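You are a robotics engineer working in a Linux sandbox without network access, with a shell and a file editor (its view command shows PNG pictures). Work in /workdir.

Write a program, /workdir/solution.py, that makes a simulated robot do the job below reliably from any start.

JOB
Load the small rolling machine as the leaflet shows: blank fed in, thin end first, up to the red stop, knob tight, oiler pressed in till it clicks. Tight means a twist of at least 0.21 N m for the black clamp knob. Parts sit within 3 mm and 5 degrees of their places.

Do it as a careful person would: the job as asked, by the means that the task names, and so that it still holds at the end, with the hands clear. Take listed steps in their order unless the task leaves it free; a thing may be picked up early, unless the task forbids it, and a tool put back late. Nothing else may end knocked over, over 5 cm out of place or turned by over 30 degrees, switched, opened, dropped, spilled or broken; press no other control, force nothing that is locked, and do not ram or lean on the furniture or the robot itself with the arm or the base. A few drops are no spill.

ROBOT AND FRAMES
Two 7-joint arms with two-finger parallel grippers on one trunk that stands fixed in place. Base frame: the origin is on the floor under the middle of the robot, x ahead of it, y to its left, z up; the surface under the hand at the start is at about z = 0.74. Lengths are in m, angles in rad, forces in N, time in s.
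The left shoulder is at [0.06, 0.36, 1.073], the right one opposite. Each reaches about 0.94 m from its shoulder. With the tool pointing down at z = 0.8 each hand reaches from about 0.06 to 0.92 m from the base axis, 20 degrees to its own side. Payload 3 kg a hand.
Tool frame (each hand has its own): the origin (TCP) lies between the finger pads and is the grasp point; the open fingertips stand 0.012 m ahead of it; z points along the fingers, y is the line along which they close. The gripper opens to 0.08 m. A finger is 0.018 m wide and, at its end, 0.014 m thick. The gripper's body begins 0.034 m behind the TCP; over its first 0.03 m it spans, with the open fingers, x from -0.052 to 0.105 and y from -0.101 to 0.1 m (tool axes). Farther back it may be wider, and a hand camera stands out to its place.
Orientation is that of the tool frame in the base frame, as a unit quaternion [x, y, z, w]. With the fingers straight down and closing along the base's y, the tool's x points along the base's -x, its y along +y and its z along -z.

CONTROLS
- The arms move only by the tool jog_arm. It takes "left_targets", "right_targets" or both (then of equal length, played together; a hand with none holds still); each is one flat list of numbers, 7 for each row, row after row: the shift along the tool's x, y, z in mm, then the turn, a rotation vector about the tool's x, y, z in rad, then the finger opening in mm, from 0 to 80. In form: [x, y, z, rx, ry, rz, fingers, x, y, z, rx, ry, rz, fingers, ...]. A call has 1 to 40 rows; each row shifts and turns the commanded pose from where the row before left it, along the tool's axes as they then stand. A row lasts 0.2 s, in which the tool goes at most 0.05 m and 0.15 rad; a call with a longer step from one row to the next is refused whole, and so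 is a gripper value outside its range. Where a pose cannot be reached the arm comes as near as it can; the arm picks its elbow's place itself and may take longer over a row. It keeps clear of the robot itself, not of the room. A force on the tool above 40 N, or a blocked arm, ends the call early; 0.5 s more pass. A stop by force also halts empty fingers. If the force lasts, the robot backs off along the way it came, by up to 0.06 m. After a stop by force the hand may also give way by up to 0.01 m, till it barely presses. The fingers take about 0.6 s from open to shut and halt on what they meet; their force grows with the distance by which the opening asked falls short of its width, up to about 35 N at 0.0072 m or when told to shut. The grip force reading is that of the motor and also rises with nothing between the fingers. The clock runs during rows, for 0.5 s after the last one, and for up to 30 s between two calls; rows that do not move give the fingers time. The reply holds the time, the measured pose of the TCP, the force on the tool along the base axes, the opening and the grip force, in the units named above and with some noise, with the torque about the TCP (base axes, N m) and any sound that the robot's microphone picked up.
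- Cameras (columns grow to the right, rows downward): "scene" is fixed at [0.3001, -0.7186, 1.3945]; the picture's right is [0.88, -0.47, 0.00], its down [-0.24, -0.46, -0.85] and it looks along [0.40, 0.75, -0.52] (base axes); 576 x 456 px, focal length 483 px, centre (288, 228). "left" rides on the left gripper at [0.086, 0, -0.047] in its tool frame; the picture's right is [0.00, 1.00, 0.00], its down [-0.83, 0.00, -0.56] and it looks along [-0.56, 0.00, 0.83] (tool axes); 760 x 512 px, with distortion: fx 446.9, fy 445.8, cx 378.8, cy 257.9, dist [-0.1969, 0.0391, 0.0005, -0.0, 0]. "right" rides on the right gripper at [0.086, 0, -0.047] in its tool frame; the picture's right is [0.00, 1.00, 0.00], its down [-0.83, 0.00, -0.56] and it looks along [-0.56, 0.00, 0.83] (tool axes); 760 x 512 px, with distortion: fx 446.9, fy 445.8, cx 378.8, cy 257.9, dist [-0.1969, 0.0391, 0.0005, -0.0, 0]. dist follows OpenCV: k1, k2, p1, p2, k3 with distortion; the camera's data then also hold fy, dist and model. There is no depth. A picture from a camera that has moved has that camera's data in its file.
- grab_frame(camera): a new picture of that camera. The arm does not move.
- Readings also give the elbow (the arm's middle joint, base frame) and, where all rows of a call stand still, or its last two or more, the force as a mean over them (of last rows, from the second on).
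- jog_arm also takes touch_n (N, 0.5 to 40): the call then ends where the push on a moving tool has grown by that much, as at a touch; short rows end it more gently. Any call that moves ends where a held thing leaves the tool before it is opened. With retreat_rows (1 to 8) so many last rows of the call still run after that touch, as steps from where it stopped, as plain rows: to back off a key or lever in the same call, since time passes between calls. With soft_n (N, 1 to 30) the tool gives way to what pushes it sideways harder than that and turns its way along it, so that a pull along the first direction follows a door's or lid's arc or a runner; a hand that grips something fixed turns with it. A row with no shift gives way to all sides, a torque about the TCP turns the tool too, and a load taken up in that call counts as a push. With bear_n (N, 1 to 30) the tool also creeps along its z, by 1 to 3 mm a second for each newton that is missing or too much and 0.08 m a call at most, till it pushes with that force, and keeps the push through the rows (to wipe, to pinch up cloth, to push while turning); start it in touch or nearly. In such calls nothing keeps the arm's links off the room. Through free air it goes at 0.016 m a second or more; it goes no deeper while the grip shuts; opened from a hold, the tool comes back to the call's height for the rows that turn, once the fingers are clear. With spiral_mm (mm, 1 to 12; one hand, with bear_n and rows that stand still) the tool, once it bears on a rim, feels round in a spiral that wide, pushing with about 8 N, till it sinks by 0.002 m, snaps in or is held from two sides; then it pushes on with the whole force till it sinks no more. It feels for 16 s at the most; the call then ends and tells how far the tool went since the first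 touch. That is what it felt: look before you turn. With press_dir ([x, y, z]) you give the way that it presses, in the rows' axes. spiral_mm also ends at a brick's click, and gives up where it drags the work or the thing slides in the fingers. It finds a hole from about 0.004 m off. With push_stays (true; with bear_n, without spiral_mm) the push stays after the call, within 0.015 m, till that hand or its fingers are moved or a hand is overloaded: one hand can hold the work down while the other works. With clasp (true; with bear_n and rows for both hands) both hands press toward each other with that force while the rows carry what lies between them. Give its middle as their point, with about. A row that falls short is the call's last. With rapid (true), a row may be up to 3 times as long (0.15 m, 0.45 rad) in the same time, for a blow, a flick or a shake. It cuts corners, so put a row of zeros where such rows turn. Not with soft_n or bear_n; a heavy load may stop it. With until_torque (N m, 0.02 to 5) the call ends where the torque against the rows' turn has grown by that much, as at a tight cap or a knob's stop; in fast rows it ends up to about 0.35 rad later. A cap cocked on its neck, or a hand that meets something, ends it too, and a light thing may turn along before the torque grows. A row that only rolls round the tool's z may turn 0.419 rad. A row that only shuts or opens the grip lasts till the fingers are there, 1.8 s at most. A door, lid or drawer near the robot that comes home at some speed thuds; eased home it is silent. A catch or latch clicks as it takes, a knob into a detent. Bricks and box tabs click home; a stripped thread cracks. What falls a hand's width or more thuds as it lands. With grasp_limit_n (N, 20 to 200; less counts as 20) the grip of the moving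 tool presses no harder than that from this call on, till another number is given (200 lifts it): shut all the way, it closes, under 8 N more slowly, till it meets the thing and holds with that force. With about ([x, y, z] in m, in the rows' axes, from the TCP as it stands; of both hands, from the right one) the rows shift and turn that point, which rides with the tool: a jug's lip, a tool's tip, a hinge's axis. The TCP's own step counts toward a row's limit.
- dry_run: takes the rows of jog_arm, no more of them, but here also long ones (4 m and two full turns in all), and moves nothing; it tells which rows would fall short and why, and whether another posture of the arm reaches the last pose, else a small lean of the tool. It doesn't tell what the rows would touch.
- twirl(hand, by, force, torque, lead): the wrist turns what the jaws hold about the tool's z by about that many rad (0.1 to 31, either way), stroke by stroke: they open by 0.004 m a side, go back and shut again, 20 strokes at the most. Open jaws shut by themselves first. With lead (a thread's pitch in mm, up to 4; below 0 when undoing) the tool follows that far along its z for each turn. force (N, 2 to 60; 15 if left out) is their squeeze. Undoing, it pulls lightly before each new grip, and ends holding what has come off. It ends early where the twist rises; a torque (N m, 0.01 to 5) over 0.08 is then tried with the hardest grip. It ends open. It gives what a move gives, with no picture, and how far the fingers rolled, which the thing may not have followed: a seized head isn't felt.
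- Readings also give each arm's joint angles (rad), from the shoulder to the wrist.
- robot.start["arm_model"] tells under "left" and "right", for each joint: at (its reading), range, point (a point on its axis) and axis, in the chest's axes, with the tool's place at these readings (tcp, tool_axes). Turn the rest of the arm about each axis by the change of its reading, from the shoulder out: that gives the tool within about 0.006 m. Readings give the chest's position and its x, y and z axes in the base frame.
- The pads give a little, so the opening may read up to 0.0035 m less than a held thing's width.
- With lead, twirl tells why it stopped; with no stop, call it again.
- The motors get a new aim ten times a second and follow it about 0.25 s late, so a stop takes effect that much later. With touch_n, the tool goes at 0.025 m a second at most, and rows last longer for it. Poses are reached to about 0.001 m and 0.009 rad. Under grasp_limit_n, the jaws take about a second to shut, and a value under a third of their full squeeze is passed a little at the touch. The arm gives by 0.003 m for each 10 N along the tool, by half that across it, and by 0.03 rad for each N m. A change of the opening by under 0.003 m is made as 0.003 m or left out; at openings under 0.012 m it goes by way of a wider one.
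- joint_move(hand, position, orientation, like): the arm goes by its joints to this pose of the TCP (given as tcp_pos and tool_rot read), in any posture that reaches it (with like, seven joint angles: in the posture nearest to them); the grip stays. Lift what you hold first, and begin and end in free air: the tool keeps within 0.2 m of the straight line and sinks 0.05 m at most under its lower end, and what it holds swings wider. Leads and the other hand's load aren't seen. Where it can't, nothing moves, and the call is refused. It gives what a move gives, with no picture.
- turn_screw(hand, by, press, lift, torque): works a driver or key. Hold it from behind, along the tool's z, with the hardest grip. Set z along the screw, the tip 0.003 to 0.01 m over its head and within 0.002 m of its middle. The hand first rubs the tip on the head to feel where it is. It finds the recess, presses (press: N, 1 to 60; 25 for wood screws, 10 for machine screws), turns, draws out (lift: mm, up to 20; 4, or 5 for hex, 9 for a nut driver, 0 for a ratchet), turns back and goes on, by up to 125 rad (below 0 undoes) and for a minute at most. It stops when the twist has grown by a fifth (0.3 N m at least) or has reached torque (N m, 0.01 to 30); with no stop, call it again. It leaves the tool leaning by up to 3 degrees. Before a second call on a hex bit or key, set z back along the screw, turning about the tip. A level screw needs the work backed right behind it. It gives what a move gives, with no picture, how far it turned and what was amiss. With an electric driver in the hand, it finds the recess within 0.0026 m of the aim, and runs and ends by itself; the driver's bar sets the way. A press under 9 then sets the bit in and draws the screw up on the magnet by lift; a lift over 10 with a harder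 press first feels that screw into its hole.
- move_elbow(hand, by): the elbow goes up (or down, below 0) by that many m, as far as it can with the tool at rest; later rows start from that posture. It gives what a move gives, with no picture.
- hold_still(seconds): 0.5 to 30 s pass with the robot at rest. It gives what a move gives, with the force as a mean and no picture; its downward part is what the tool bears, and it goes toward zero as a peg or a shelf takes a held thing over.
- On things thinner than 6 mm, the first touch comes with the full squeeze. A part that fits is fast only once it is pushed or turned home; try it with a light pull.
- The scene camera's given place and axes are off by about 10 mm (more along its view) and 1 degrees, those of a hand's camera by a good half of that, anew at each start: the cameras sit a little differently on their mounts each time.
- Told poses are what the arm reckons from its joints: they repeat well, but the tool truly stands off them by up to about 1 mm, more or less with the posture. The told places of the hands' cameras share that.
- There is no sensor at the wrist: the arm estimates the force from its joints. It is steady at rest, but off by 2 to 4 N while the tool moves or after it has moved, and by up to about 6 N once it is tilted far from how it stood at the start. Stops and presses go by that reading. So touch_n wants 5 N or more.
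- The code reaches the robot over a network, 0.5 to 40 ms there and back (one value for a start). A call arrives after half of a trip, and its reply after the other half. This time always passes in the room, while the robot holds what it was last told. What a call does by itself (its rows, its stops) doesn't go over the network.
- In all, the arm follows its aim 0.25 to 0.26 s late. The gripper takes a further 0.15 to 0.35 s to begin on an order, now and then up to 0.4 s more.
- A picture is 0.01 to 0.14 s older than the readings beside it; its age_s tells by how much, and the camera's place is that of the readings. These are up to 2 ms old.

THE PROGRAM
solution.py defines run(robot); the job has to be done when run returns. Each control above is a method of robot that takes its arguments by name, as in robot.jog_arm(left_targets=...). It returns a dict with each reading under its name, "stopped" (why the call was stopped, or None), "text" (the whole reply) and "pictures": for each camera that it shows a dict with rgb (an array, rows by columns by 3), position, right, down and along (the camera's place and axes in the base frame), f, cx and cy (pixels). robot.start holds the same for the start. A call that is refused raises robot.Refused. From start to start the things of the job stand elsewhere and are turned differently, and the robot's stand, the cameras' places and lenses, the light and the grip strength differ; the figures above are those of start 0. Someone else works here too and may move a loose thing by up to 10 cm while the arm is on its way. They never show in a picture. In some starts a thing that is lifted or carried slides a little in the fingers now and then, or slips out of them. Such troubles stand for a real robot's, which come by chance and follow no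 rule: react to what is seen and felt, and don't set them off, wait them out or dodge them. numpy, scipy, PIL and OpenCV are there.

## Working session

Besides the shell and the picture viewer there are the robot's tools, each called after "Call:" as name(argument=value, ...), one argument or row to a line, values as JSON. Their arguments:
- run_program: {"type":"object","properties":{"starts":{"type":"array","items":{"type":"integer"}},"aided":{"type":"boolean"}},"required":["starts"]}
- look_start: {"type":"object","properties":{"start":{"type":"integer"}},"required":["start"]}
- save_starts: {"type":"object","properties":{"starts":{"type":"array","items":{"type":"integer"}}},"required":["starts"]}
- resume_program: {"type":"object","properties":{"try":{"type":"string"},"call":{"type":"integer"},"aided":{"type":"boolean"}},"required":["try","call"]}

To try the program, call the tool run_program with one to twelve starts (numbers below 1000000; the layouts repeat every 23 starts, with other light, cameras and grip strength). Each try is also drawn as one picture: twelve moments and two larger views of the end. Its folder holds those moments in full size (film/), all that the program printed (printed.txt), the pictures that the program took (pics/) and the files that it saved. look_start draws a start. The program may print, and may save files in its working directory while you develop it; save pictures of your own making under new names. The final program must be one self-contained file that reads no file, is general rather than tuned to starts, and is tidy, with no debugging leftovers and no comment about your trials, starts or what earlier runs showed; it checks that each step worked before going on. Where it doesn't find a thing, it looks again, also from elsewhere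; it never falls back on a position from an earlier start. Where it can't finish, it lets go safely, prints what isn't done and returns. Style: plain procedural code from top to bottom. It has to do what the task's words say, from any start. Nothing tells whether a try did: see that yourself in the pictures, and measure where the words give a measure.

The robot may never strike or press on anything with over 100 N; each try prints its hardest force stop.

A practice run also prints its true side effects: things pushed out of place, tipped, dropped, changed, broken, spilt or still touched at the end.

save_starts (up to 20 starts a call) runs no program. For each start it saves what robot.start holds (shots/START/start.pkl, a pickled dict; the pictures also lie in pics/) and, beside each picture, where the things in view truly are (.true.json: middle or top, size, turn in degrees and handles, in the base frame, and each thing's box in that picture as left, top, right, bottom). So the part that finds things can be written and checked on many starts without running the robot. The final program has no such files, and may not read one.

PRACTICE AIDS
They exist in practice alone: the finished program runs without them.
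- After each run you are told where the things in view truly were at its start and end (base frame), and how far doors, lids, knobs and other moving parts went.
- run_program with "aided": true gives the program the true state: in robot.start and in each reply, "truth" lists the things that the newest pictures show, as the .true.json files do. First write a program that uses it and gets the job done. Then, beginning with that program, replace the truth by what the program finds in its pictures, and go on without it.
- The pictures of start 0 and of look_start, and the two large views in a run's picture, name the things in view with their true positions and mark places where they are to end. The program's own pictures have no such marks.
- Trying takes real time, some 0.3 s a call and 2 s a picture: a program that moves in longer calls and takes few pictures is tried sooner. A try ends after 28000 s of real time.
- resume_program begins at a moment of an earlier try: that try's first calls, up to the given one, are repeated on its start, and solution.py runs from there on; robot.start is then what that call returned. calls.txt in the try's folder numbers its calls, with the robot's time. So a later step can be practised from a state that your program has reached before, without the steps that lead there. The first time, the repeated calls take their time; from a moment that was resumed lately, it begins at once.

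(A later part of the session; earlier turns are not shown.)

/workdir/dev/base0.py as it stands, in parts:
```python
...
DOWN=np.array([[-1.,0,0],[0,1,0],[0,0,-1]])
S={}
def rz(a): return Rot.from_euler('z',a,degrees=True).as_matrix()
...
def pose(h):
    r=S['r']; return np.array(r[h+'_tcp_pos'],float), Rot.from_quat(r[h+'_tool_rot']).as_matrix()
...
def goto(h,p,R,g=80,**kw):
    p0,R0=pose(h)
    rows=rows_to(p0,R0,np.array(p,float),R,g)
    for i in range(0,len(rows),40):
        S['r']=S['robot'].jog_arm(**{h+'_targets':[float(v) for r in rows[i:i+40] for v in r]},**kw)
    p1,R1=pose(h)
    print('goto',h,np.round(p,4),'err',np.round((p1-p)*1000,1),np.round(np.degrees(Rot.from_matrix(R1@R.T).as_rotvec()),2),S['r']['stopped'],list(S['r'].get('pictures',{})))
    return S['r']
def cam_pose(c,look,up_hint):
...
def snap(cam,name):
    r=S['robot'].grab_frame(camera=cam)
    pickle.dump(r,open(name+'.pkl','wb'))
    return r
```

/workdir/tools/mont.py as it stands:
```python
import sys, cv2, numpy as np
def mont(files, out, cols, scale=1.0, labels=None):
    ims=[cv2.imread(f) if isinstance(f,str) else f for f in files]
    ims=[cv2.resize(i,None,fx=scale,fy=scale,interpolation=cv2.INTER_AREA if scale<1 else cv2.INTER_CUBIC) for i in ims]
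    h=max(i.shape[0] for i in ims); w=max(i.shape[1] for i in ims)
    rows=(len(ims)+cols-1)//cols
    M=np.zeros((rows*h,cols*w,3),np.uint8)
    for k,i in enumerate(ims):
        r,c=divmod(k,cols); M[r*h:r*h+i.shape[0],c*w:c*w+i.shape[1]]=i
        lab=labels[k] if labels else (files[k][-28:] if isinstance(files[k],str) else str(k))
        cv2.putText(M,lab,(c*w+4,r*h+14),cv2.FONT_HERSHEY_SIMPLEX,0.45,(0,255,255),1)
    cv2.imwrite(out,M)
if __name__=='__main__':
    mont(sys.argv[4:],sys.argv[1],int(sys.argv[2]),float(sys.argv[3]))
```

```bash
cd /workdir; ls -R runs/002_start0; head -30 runs/002_start0/printed.txt; cat runs/002_start0/calls.txt
```

```text
runs/002_start0:
calls.txt
film
film.png
leaf0.pkl
leaf1.pkl
leaf2.pkl
pics
printed.txt
solution.py

runs/002_start0/film:
00_0s.png
01_0s.png
02_0s.png
03_6s.png
04_6s.png
05_6s.png
06_6s.png
07_6s.png
08_6s.png
09_6s.png
10_6s.png
11_6s.png

runs/002_start0/pics:
000_left.json
000_left.png
000_right.json
000_right.png
000_scene.json
000_scene.png
002_right.json
002_right.png
004_right.json
004_right.png
007_right.json
007_right.png
/workdir/runs/002_start0 ['.link', 'solution.py', 'printed.txt', 'pics']
['Refused', '__class__', '__delattr__', '__dict__', '__dir__', '__doc__', '__eq__', '__firstlineno__', '__format__', '__ge__', '__getattr__', '__getattribute__', '__getstate__', '__gt__', '__hash__', '__init__', '__init_subclass__', '__le__', '__lt__', '__module__', '__ne__', '__new__', '__reduce__', '__reduce_ex__', '__repr__', '__setattr__', '__sizeof__', '__static_attributes__', '__str__', '__subclasshook__', '__weakref__', '_answer', '_n', 'start']
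[ 0.79620023 -0.02        1.06127794]
goto right [ 0.7962 -0.02    1.0613] err [-0.2 -0.6  1.1] [-0.08  0.27 -0.24] None []
t: 3.0
left_tcp_pos: [0.5862, 0.3207, 1.0893]
left_tool_rot: [0.0, 1.0, 0.0, 0.0]
left_force: [-0.9, -1.1, 2.3]
left_torque: [0.0, -0.07, 0.01]
left_grip_width: 0.08
left_grip_force: 0.1
left_joint angles: [0.038, -0.073, 0.035, 2.107, 0.003, 1.107, 0.073]
left_elbow: [0.119, 0.3551, 1.3939]
right_tcp_pos: [0.796, -0.0206, 1.0624]
right_tool_rot: [0.002, 0.988, -0.001, 0.151]
right_force: [0.4, -1.2, -3.6]
right_torque: [0.18, 0.05, 0.04]
right_grip_width: 0.08
right_grip_force: 0.0
right_joint angles: [0.393, 0.763, 0.11, 1.04, -0.241, 1.079, 0.552]
right_elbow: [0.3128, -0.245, 1.245]
right joints allow a turn about the tool's z of: [1.571, -4.363]
chest position: [0.0, -0.0, 1.073]
chest axes: [[1.0, 0.0, 0.0], [0.0, 1.0, 0.0], [0.0, 0.0, 1.0]]
taken
[ 0.89615653 -0.1         1.01105479]
goto right [ 0.8962 -0.1     1.0111] err [-33.5  25.9  16.6] [ 0.13 -0.43 -0.1 ] None []
t: 4.4
left_tcp_pos: [0.5863, 0.3207, 1.0893]
left_tool_rot: [0.0, 1.0, 0.0, 0.0]
1 3.0 s jog_arm
2 3.0 s grab_frame
3 4.4 s jog_arm
4 4.5 s grab_frame
5 6.0 s jog_arm
6 6.0 s grab_frame
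```

```bash
cd /workdir; python3 - <<'E'
import cv2
for n in ['002','004']:
    i=cv2.imread(f'runs/002_start0/pics/{n}_right.png')
    i=cv2.rotate(i,cv2.ROTATE_180)
    cv2.imwrite(f'view/l{n}.png',cv2.resize(i,None,fx=2,fy=2,interpolation=cv2.INTER_CUBIC))
E
```

```text
(no output)
```

View /workdir/view/l002.png

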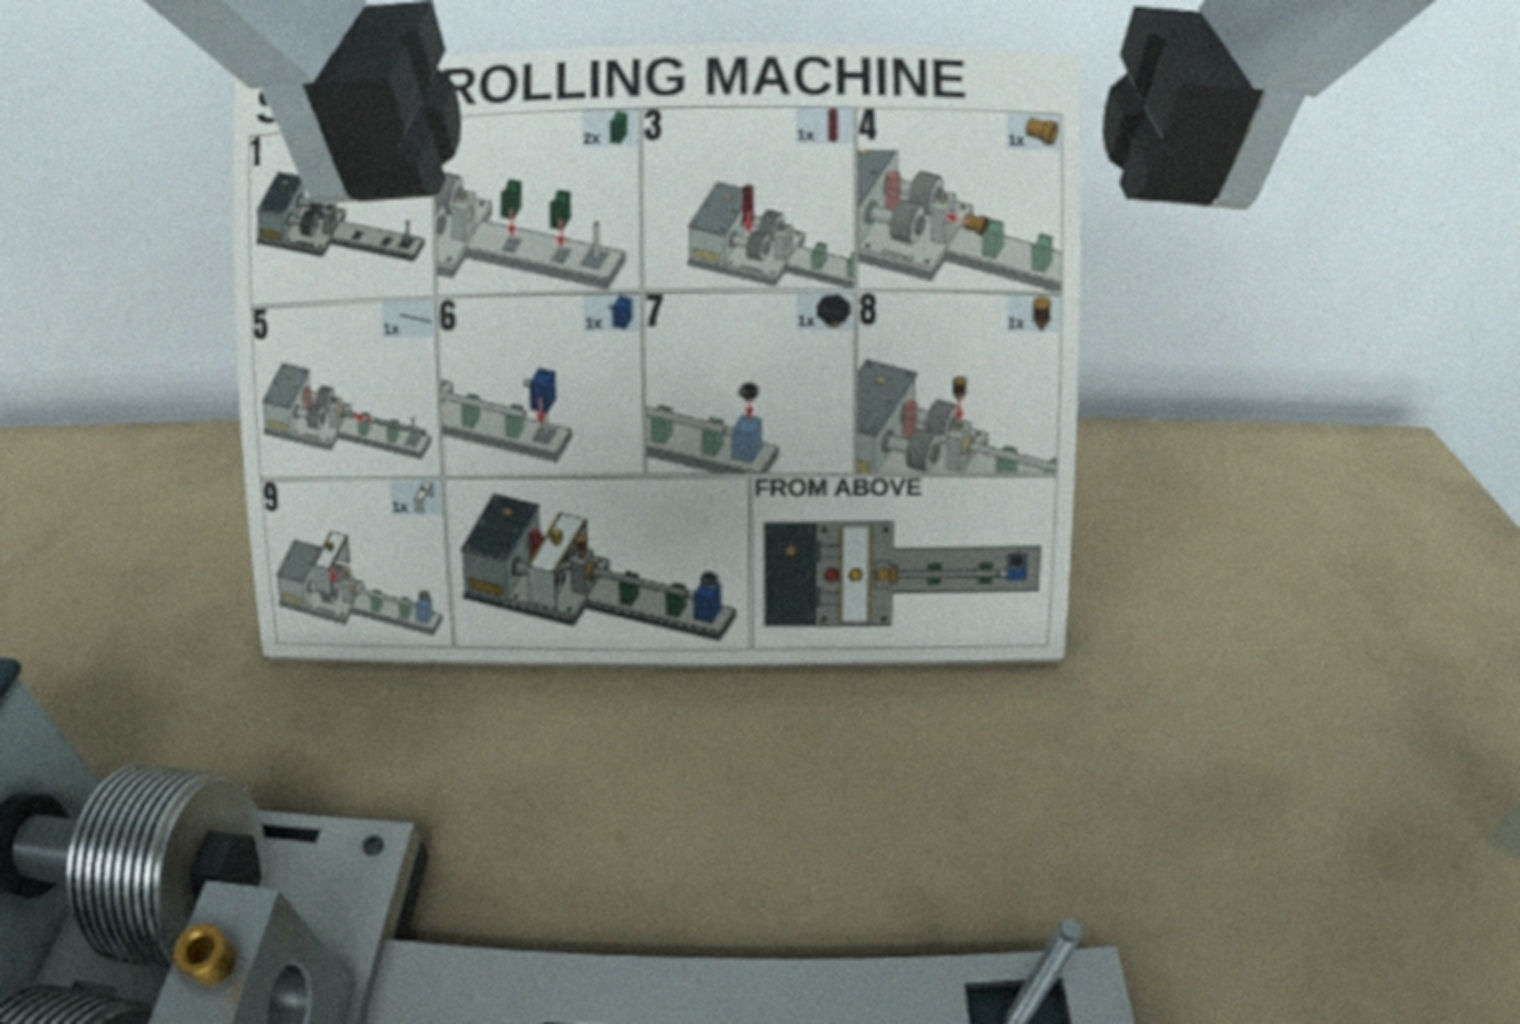

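View /workdir/view/l004.png

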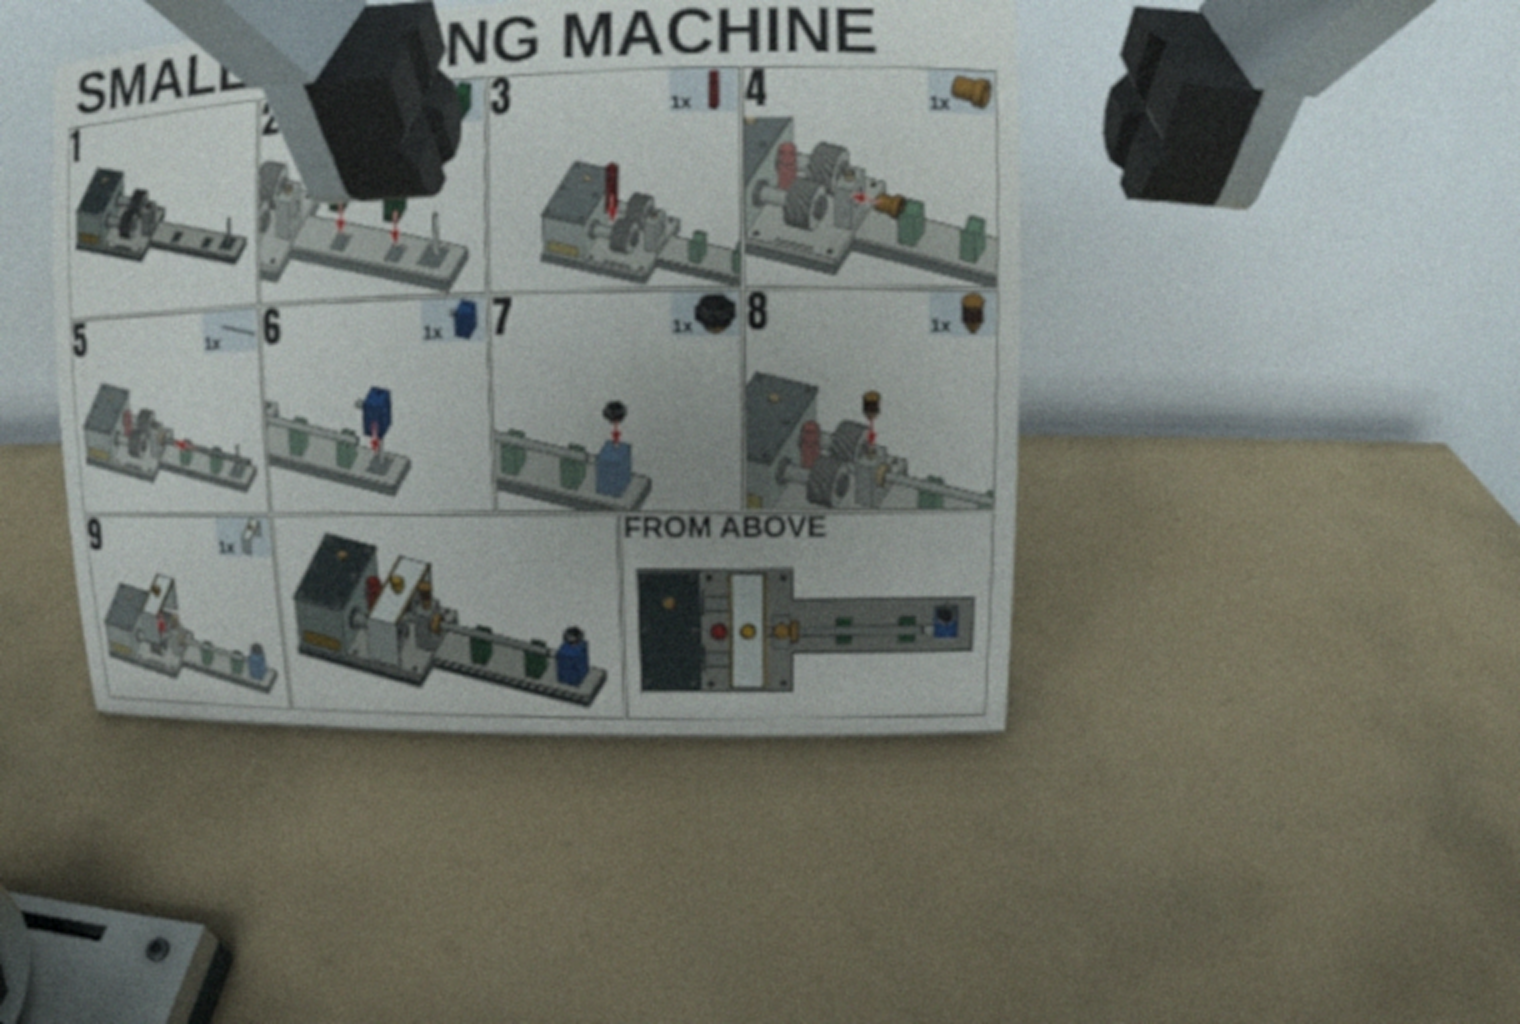

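View /workdir/runs/002_start0/film.png

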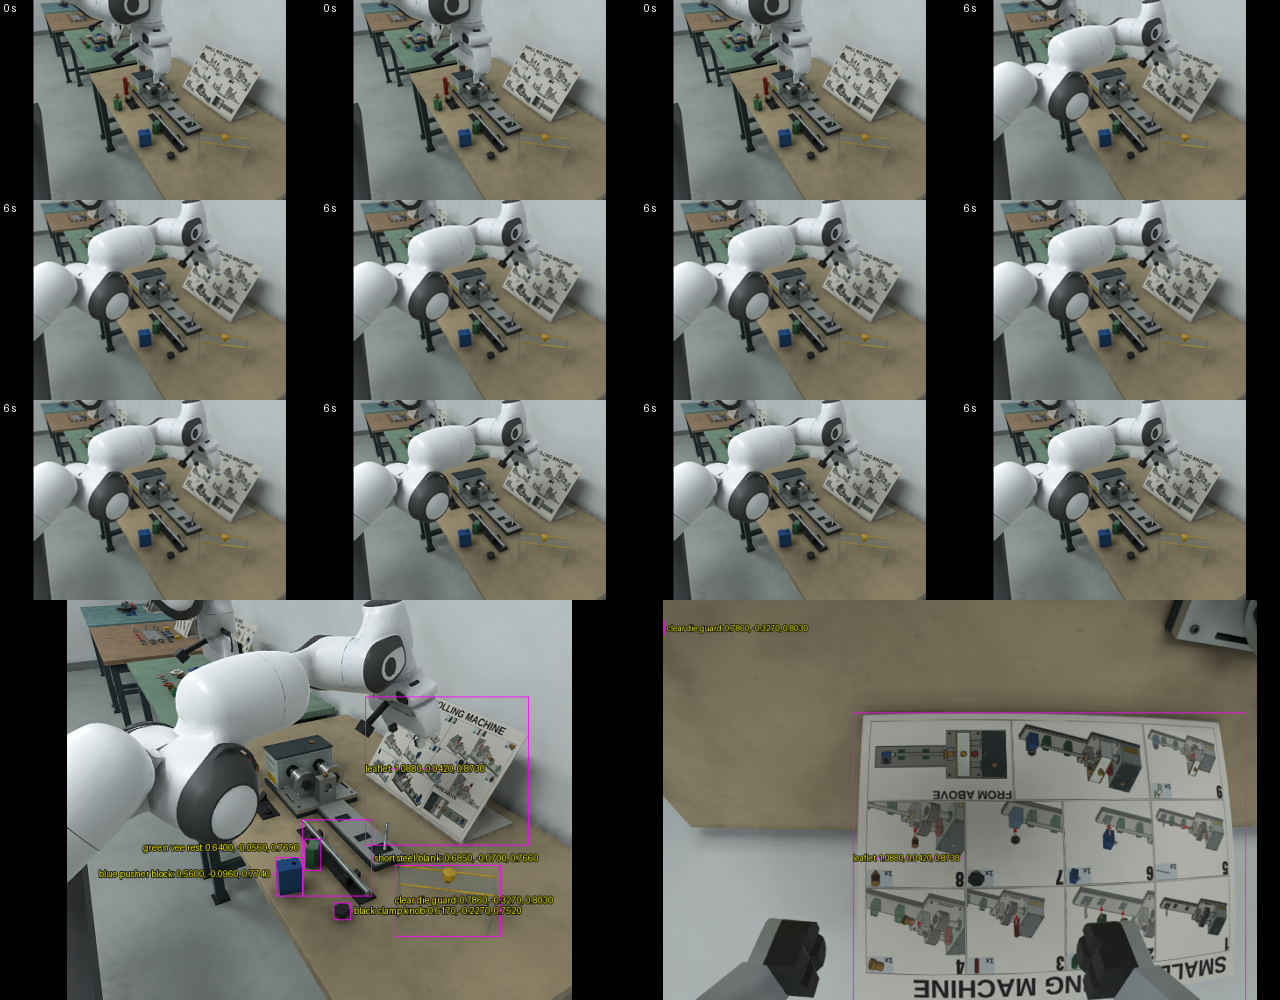

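```bash
cd /workdir; python3 - <<'E'
import pickle,json,cv2,numpy as np
for s in range(12,23):
    d=pickle.load(open(f'/workdir/shots/{s}/start.pkl','rb'))
    print(s,d['left_tcp_pos'],d['right_tcp_pos'])
    T={}
    for c in ['scene','left','right']:
        for t in json.load(open(f'/workdir/shots/{s}/pics/000_{c}.true.json'))['things']:
            T[(t['name'],tuple(t['centre']))]=t
    print('   ','; '.join(f"{t['name'].split()[-1]} {t['centre']} {t['yaw']:.0f} {t['tilt']}" for t in T.values()))
for s in range(23):
    d=pickle.load(open(f'/workdir/shots/{s}/start.pkl','rb'))
    o=[]
    for c in ['left','right']:
        p=d['pictures'][c]; g=cv2.cvtColor(p['rgb'],cv2.COLOR_RGB2GRAY).astype(np.float32)
        sh=np.percentile(np.abs(cv2.Sobel(g,cv2.CV_32F,1,0)),99.7)/g.mean()
        nz=np.median(np.abs(g-cv2.medianBlur(g,5)))
        o.append(f"{p['rgb'].shape} f{p['f']} c{p['cx']},{p['cy']} k{p['dist'][:2]} sharp {sh:.2f} nz {nz:.1f} mean {p['rgb'].mean((0,1)).round()}")
    print(s,o, d['pictures']['scene']['position'])
E
```

```text
12 [0.4516, 0.2919, 1.0422] [0.6099, -0.2108, 1.0962]
    rest [0.564, 0.23, 0.769] 64 0; rest [0.912, -0.121, 0.769] -132 0; stop [0.633, 0.34, 0.796] -70 0; bush [0.594, 0.069, 0.756] -21 9; blank [0.685, -0.07, 0.766] -90 0; block [0.586, -0.068, 0.774] 82 0; guard [0.848, -0.295, 0.803] -12 0; knob [0.624, -0.001, 0.752] 74 0; oiler [0.575, 0.147, 0.752] -26 90
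13 [0.5202, 0.2934, 1.0852] [0.5281, -0.1689, 1.1312]
    rest [0.648, -0.159, 0.769] 17 0; rest [0.645, -0.072, 0.769] 101 0; stop [0.792, 0.415, 0.796] -80 0; bush [0.61, 0.117, 0.756] 18 9; blank [0.735, -0.07, 0.766] -90 0; block [0.664, -0.002, 0.774] -139 0; guard [0.763, -0.341, 0.803] -128 0; knob [0.628, -0.228, 0.752] -113 0; oiler [0.72, 0.446, 0.752] -141 90
14 [0.6469, 0.2528, 1.0586] [0.5109, -0.1784, 1.0504]
    rest [0.545, 0.212, 0.769] 5 0; rest [0.6, -0.194, 0.769] -106 0; stop [0.642, 0.216, 0.796] -84 0; bush [0.73, -0.041, 0.755] -116 38; blank [0.685, -0.17, 0.766] -90 0; block [0.56, 0.109, 0.774] 50 0; guard [0.824, -0.159, 0.803] 78 0; knob [0.821, -0.37, 0.752] 175 0; oiler [0.56, 0.007, 0.752] 65 90
15 [0.6096, 0.256, 1.1061] [0.629, -0.298, 1.0659]
    rest [0.546, 0.195, 0.769] 47 0; rest [0.722, -0.188, 0.769] 173 0; stop [0.641, 0.229, 0.796] -91 0; bush [0.63, 0.157, 0.766] -90 0; blank [0.635, -0.278, 0.747] -78 113; block [0.556, -0.171, 0.774] -167 0; guard [0.78, -0.347, 0.803] -25 0; knob [0.73, -0.026, 0.752] -80 0; oiler [0.6, 0.043, 0.752] -166 90; leaflet [0.98, -0.283, 0.873] -94 0
16 [0.5636, 0.2346, 1.1049] [0.5235, -0.3021, 1.0485]
    rest [0.627, -0.033, 0.769] -135 0; rest [0.773, -0.15, 0.769] -11 0; stop [0.752, 0.256, 0.796] -84 0; bush [0.591, 0.173, 0.756] -15 9; blank [0.735, -0.22, 0.766] -90 0; block [0.627, -0.116, 0.774] 19 0; guard [0.674, -0.378, 0.803] -7 0; knob [0.63, -0.246, 0.752] 119 0; oiler [0.66, -0.031, 0.752] 47 90
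17 [0.5445, 0.1798, 1.0927] [0.4389, -0.3064, 1.0747]
    rest [0.545, 0.017, 0.769] -1 0; rest [0.611, -0.028, 0.769] 18 0; stop [0.624, 0.21, 0.796] -81 0; bush [0.568, 0.248, 0.756] -124 9; blank [0.685, -0.17, 0.766] -90 0; block [0.612, -0.334, 0.774] -78 0; guard [0.853, -0.406, 0.803] 174 0; knob [0.604, -0.265, 0.752] -87 0; oiler [0.602, -0.106, 0.752] -133 90
18 [0.6211, 0.2299, 1.1155] [0.5228, -0.2702, 1.0351]
    rest [0.669, -0.044, 0.769] -92 0; rest [0.652, -0.15, 0.769] 43 0; stop [0.613, 0.153, 0.796] -55 0; bush [0.646, 0.036, 0.756] -30 9; blank [0.735, -0.12, 0.766] -90 0; block [0.659, -0.322, 0.774] -150 0; guard [0.855, -0.261, 0.803] 96 0; knob [0.609, -0.063, 0.752] -78 0; oiler [0.578, 0.101, 0.752] 167 90
19 [0.4831, 0.2951, 1.061] [0.6483, -0.2483, 1.0342]
    rest [0.635, 0.068, 0.769] 45 0; rest [0.568, 0.226, 0.769] 120 0; stop [0.745, 0.351, 0.796] -66 0; bush [0.565, 0.288, 0.756] 3 9; blank [0.685, -0.12, 0.766] -90 0; block [0.621, -0.227, 0.774] 148 0; guard [0.794, -0.202, 0.803] -51 0; knob [0.585, -0.12, 0.752] -36 0; oiler [0.64, 0.329, 0.752] -43 90; leaflet [1.025, -0.192, 0.873] -85 0
20 [0.5834, 0.1389, 1.0661] [0.6285, -0.3018, 1.0799]
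    rest [0.637, -0.063, 0.769] -145 0; rest [0.669, -0.437, 0.769] 145 0; stop [0.699, 0.212, 0.796] -80 0; bush [0.622, 0.165, 0.756] -136 9; blank [0.735, -0.22, 0.766] -90 0; block [0.675, -0.254, 0.774] -133 0; guard [0.856, -0.302, 0.803] 65 0; knob [0.621, -0.352, 0.752] -111 0; oiler [0.601, 0.04, 0.752] 92 90
21 [0.5209, 0.1908, 1.0787] [0.4885, -0.2138, 1.065]
    rest [0.616, 0.111, 0.769] -156 0; rest [0.672, -0.314, 0.769] 83 0; stop [0.6, 0.21, 0.796] -88 0; bush [0.682, 0.302, 0.756] 134 9; blank [0.735, -0.17, 0.766] -90 0; block [0.659, -0.169, 0.774] -45 0; guard [0.788, -0.423, 0.803] 74 0; knob [0.782, -0.225, 0.752] 78 0; oiler [0.725, 0.088, 0.752] 0 90
22 [0.6224, 0.2175, 1.0854] [0.4917, -0.2548, 1.133]
    rest [0.588, 0.013, 0.769] -162 0; rest [0.637, 0.078, 0.769] -63 0; stop [0.621, 0.276, 0.796] -83 0; bush [0.547, 0.186, 0.756] -79 9; blank [0.56, -0.203, 0.747] 92 0; block [0.878, -0.188, 0.774] 22 0; guard [0.84, -0.386, 0.803] -131 0; knob [0.63, -0.113, 0.752] 155 0; oiler [0.54, 0.093, 0.752] -14 90
0 ['(512, 760, 3) f446.9 c378.8,257.9 k[-0.1969  0.0391] sharp 2.49 nz 1.0 mean [135. 132. 111.]', '(512, 760, 3) f446.9 c378.8,257.9 k[-0.1969  0.0391] sharp 2.11 nz 1.0 mean [112. 116. 105.]'] [ 0.3001 -0.7186  1.3945]
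1 ['(512, 760, 3) f446.9 c378.8,257.9 k[-0.1969  0.0391] sharp 1.77 nz 1.0 mean [121. 123. 110.]', '(512, 760, 3) f446.9 c378.8,257.9 k[-0.1969  0.0391] sharp 2.45 nz 1.0 mean [111. 112. 100.]'] [ 0.4735 -0.9582  1.3927]
2 ['(512, 760, 3) f446.9 c378.8,257.9 k[-0.1969  0.0391] sharp 2.46 nz 1.0 mean [141. 136. 116.]', '(512, 760, 3) f446.9 c378.8,257.9 k[-0.1969  0.0391] sharp 2.16 nz 1.0 mean [116. 110.  90.]'] [0.6346 0.6708 1.6448]
3 ['(512, 760, 3) f446.9 c378.8,257.9 k[-0.1969  0.0391] sharp 2.90 nz 1.0 mean [123. 126. 109.]', '(512, 760, 3) f446.9 c378.8,257.9 k[-0.1969  0.0391] sharp 1.91 nz 1.0 mean [92. 96. 86.]'] [0.309  0.1294 1.6872]
4 ['(512, 760, 3) f446.9 c378.8,257.9 k[-0.1969  0.0391] sharp 2.91 nz 1.0 mean [113. 110.  92.]', '(512, 760, 3) f446.9 c378.8,257.9 k[-0.1969  0.0391] sharp 2.85 nz 1.0 mean [120. 125. 111.]'] [ 0.5802 -0.7078  1.4778]
5 ['(512, 760, 3) f446.9 c378.8,257.9 k[-0.1969  0.0391] sharp 1.82 nz 1.0 mean [142. 141. 124.]', '(512, 760, 3) f446.9 c378.8,257.9 k[-0.1969  0.0391] sharp 2.97 nz 1.0 mean [124. 124. 116.]'] [0.5397 0.8489 1.4469]
6 ['(512, 760, 3) f446.9 c378.8,257.9 k[-0.1969  0.0391] sharp 2.02 nz 1.0 mean [112. 116. 106.]', '(512, 760, 3) f446.9 c378.8,257.9 k[-0.1969  0.0391] sharp 2.66 nz 1.0 mean [116. 115. 103.]'] [0.553  0.5387 1.5729]
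7 ['(512, 760, 3) f446.9 c378.8,257.9 k[-0.1969  0.0391] sharp 3.34 nz 1.0 mean [60. 57. 44.]', '(512, 760, 3) f446.9 c378.8,257.9 k[-0.1969  0.0391] sharp 2.95 nz 1.0 mean [101.  99.  80.]'] [ 0.6147 -0.5931  1.618 ]
8 ['(512, 760, 3) f446.9 c378.8,257.9 k[-0.1969  0.0391] sharp 2.29 nz 1.0 mean [119. 120. 107.]', '(512, 760, 3) f446.9 c378.8,257.9 k[-0.1969  0.0391] sharp 2.34 nz 1.0 mean [131. 131. 118.]'] [ 0.539  -0.6768  1.5208]
9 ['(512, 760, 3) f446.9 c378.8,257.9 k[-0.1969  0.0391] sharp 2.80 nz 1.0 mean [133. 130. 115.]', '(512, 760, 3) f446.9 c378.8,257.9 k[-0.1969  0.0391] sharp 2.24 nz 1.0 mean [148. 146. 126.]'] [0.7584 0.6757 1.6019]
10 ['(512, 760, 3) f446.9 c378.8,257.9 k[-0.1969  0.0391] sharp 2.59 nz 1.0 mean [136. 136. 121.]', '(512, 760, 3) f446.9 c378.8,257.9 k[-0.1969  0.0391] sharp 2.54 nz 1.0 mean [142. 142. 124.]'] [ 0.6099 -0.6276  1.4568]
11 ['(512, 760, 3) f446.9 c378.8,257.9 k[-0.1969  0.0391] sharp 2.01 nz 0.0 mean [112. 112.  95.]', '(512, 760, 3) f446.9 c378.8,257.9 k[-0.1969  0.0391] sharp 2.69 nz 1.0 mean [116. 116. 100.]'] [0.5552 0.729  1.5404]
12 ['(512, 760, 3) f446.9 c378.8,257.9 k[-0.1969  0.0391] sharp 2.53 nz 1.0 mean [137. 133. 111.]', '(512, 760, 3) f446.9 c378.8,257.9 k[-0.1969  0.0391] sharp 2.02 nz 1.0 mean [145. 138. 114.]'] [ 0.4759 -0.7679  1.4036]
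13 ['(512, 760, 3) f446.9 c378.8,257.9 k[-0.1969  0.0391] sharp 2.25 nz 1.0 mean [113. 113. 101.]', '(512, 760, 3) f446.9 c378.8,257.9 k[-0.1969  0.0391] sharp 2.28 nz 0.0 mean [ 93. 108. 107.]'] [0.3998 0.8855 1.1303]
14 ['(512, 760, 3) f446.9 c378.8,257.9 k[-0.1969  0.0391] sharp 1.89 nz 1.0 mean [126. 121.  99.]', '(512, 760, 3) f446.9 c378.8,257.9 k[-0.1969  0.0391] sharp 2.40 nz 1.0 mean [102.  97.  82.]'] [ 0.4169 -0.8039  1.3761]
15 ['(512, 760, 3) f446.9 c378.8,257.9 k[-0.1969  0.0391] sharp 1.86 nz 1.0 mean [124. 118. 100.]', '(512, 760, 3) f446.9 c378.8,257.9 k[-0.1969  0.0391] sharp 2.25 nz 1.0 mean [120. 114.  99.]'] [ 0.3933 -0.7592  1.515 ]
16 ['(512, 760, 3) f446.9 c378.8,257.9 k[-0.1969  0.0391] sharp 3.36 nz 1.0 mean [107. 107.  94.]', '(512, 760, 3) f446.9 c378.8,257.9 k[-0.1969  0.0391] sharp 2.01 nz 1.0 mean [119. 122. 112.]'] [ 0.5657 -0.6098  1.6238]
17 ['(512, 760, 3) f446.9 c378.8,257.9 k[-0.1969  0.0391] sharp 2.73 nz 1.0 mean [147. 144. 126.]', '(512, 760, 3) f446.9 c378.8,257.9 k[-0.1969  0.0391] sharp 2.23 nz 1.0 mean [142. 141. 126.]'] [ 0.6099 -0.6336  1.685 ]
18 ['(512, 760, 3) f446.9 c378.8,257.9 k[-0.1969  0.0391] sharp 2.20 nz 1.0 mean [118. 114.  98.]', '(512, 760, 3) f446.9 c378.8,257.9 k[-0.1969  0.0391] sharp 3.08 nz 2.0 mean [114. 116. 106.]'] [ 0.5916 -0.5894  1.6362]
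19 ['(512, 760, 3) f446.9 c378.8,257.9 k[-0.1969  0.0391] sharp 2.70 nz 1.0 mean [135. 131. 111.]', '(512, 760, 3) f446.9 c378.8,257.9 k[-0.1969  0.0391] sharp 2.73 nz 1.0 mean [141. 135. 114.]'] [ 0.0471 -0.9105  1.5709]
20 ['(512, 760, 3) f446.9 c378.8,257.9 k[-0.1969  0.0391] sharp 2.90 nz 2.0 mean [145. 139. 118.]', '(512, 760, 3) f446.9 c378.8,257.9 k[-0.1969  0.0391] sharp 2.33 nz 1.0 mean [120. 119. 103.]'] [ 0.2332 -1.2683  1.991 ]
21 ['(512, 760, 3) f446.9 c378.8,257.9 k[-0.1969  0.0391] sharp 2.67 nz 1.0 mean [116. 118. 108.]', '(512, 760, 3) f446.9 c378.8,257.9 k[-0.1969  0.0391] sharp 2.39 nz 1.0 mean [136. 143. 138.]'] [ 0.5705 -1.0742  1.7195]
22 ['(512, 760, 3) f446.9 c378.8,257.9 k[-0.1969  0.0391] sharp 3.02 nz 1.0 mean [112. 108.  93.]', '(512, 760, 3) f446.9 c378.8,257.9 k[-0.1969  0.0391] sharp 2.54 nz 1.0 mean [108. 109.  99.]'] [ 0.1743 -0.9295  1.7738]
```

```bash
cd /workdir; python3 tools/mont.py view/m.png 4 0.8 shots/{9,10,11,12,13,14,15,16,17,18,19,20,21,22}/pics/000_scene.png;  python3 tools/mont.py view/m2.png 2 1 shots/{1,14,15}/pics/000_{right,left}.png
```

```text
(no output)
```

View /workdir/view/m.png

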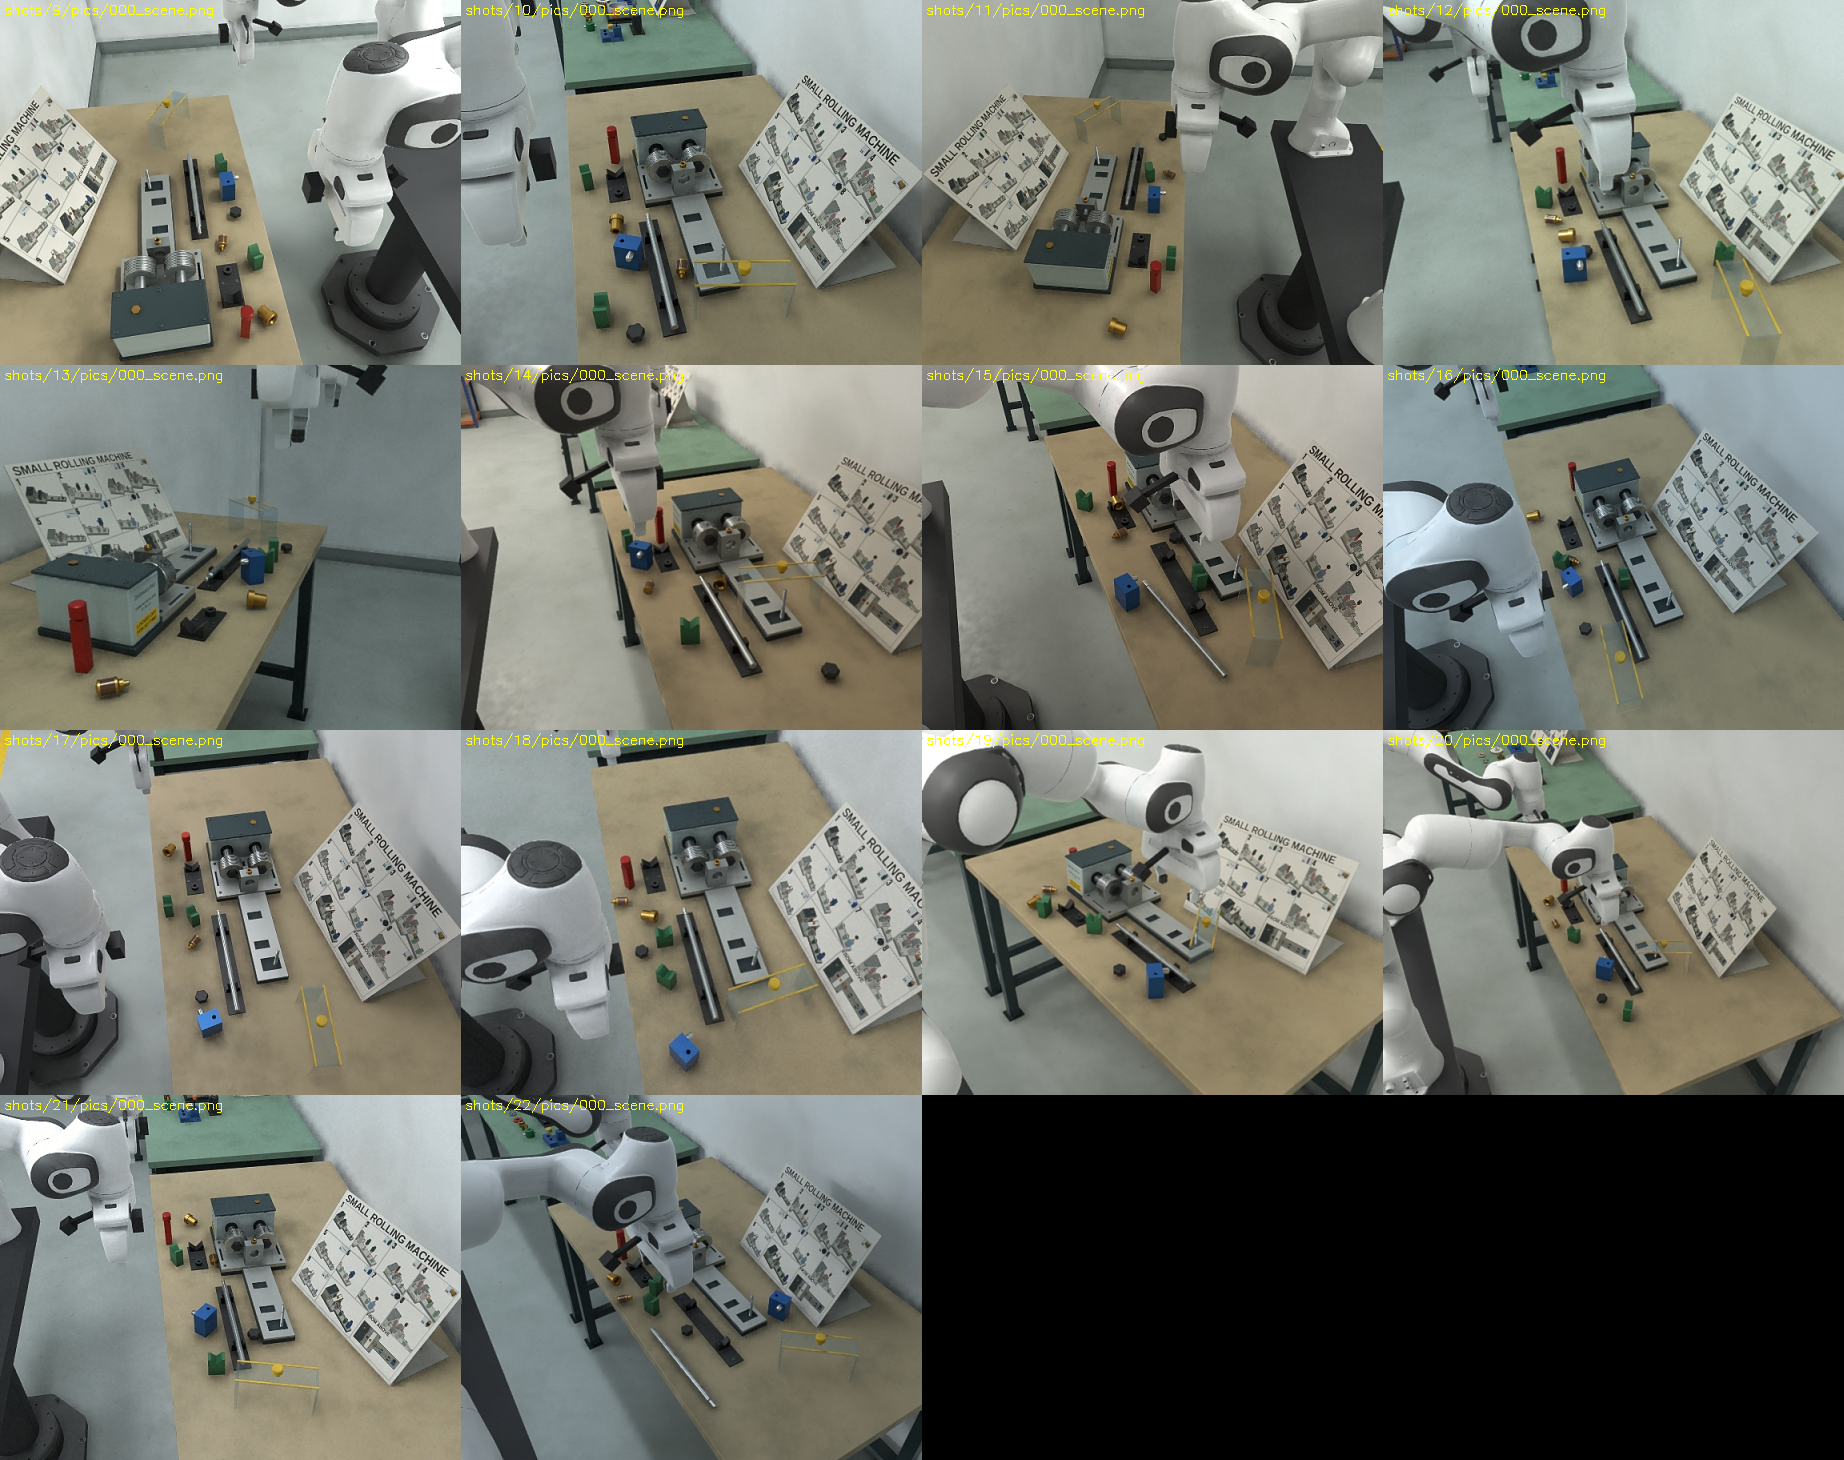

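View /workdir/view/m2.png

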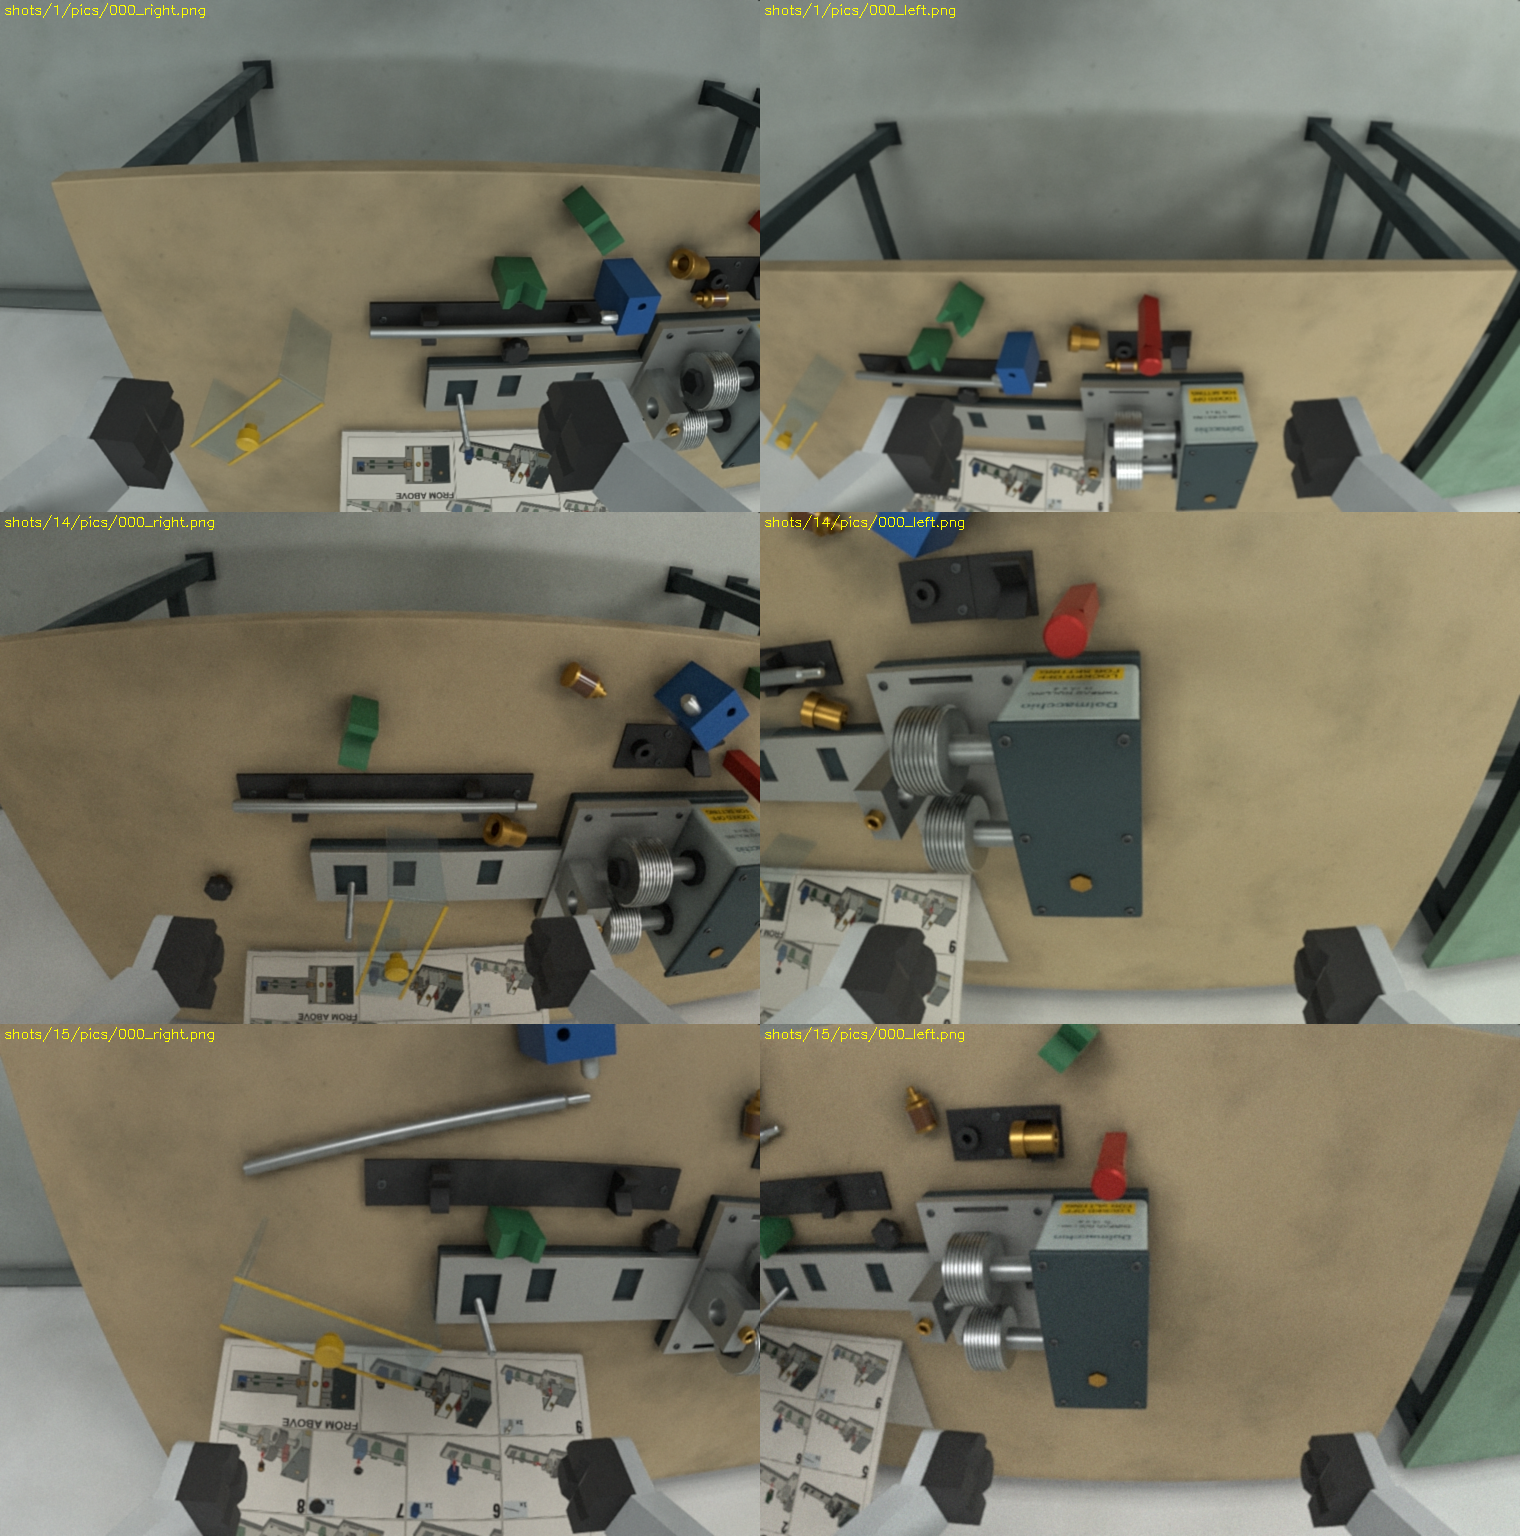

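```bash
cd /workdir
cat >> dev/base0.py <<'E'
def fk(h,q):
    m=S['robot'].start['arm_model'][h]
    R=np.eye(3);t=np.array([0,0,1.073]);ax=[];pt=[]
    for i in range(7):
        a=np.array(m['axis'][i]);a/=np.linalg.norm(a);p=np.array(m['point'][i])
        ax.append(R@a);pt.append(R@p+t)
        Ri=Rot.from_rotvec(a*(q[i]-m['at'][i])).as_matrix()
        t=t+R@(p-Ri@p);R=R@Ri
    return R@np.array(m['tcp'])+t,R@np.array(m['tool_axes']).T,np.array(ax),np.array(pt)
def reach(h,p,R):
    sh=np.array([0.06,0.36 if h=='left' else -0.36,1.073])
    f=np.array(p)-0.207*R[:,2]-sh
    ax=f@R[:,2];rad=np.linalg.norm(f-ax*R[:,2])
    return 0.7194-np.hypot(ax,rad-0.088)
def home(h):
    goto(h,(0.42,0.40 if h=='left' else -0.40,1.12),DOWN)
def view(h,name,look,az,el,d,roll=0):
    "camera looks along azimuth az (0 = +x), down by el degrees, from distance d"
    a=rz(az)@np.array([np.cos(np.radians(el)),0,-np.sin(np.radians(el))])
    up=rz(az)@np.array([np.sin(np.radians(el)),0,np.cos(np.radians(el))])
    p,R=cam_pose(np.array(look)-a*d,look,up)
    m=reach(h,p,R)
    if m<0.005: print('skip',name,np.round(p,3),m); return
    print(name,'margin',round(m,3))
    p0,R0=pose(h)
    if min(p0[2],p[2])<0.95:
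        goto(h,(p0[0],p0[1],max(p0[2],0.97)),R0); goto(h,(p[0],p[1],max(p[2],0.97)),R)
    goto(h,p,R)
    S['robot'].hold_still(seconds=0.5)
    snap(h,name)
E
cat dev/base0.py > solution.py; cat >> solution.py <<'E'
def run(robot):
    S['robot']=robot;S['r']=robot.start
    import time; t0=time.time()
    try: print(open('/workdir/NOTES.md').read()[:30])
    except Exception as e: print(e)
    print(robot.start.get('truth'))
    home('left')
    h='right'
    view(h,'r0',(0.76,-0.05,0.76),0,80,0.36)
    view(h,'r1',(0.78,-0.12,0.76),0,70,0.24)
    view(h,'r2',(0.78,-0.0,0.76),30,60,0.24)
    view(h,'r3',(0.78,0.08,0.80),70,45,0.22)
    view(h,'r4',(0.78,0.05,0.78),90,60,0.30)
    view(h,'r5',(0.72,-0.12,0.76),-45,60,0.30)
    view(h,'r6',(0.70,-0.12,0.76),0,45,0.28)
    view(h,'r7',(0.70,-0.15,0.76),130,65,0.32)
    view(h,'r8',(0.70,-0.15,0.76),60,65,0.32)
    home(h)
    h='left'
    view(h,'l0',(0.76,0.12,0.76),0,80,0.36)
    view(h,'l1',(0.78,0.16,0.78),0,85,0.24)
    view(h,'l2',(0.78,0.14,0.78),0,60,0.25)
    view(h,'l3',(0.76,0.14,0.78),0,40,0.26)
    view(h,'l4',(0.78,0.14,0.78),-50,70,0.28)
    view(h,'l5',(0.78,0.12,0.78),50,65,0.28)
    view(h,'l6',(0.76,0.12,0.78),-85,70,0.30)
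    view(h,'l7',(0.62,0.22,0.76),0,70,0.22)
    view(h,'l8',(0.62,0.22,0.76),70,55,0.26)
    home(h)
    print(time.time()-t0)
E
```

```text
(no output)
```

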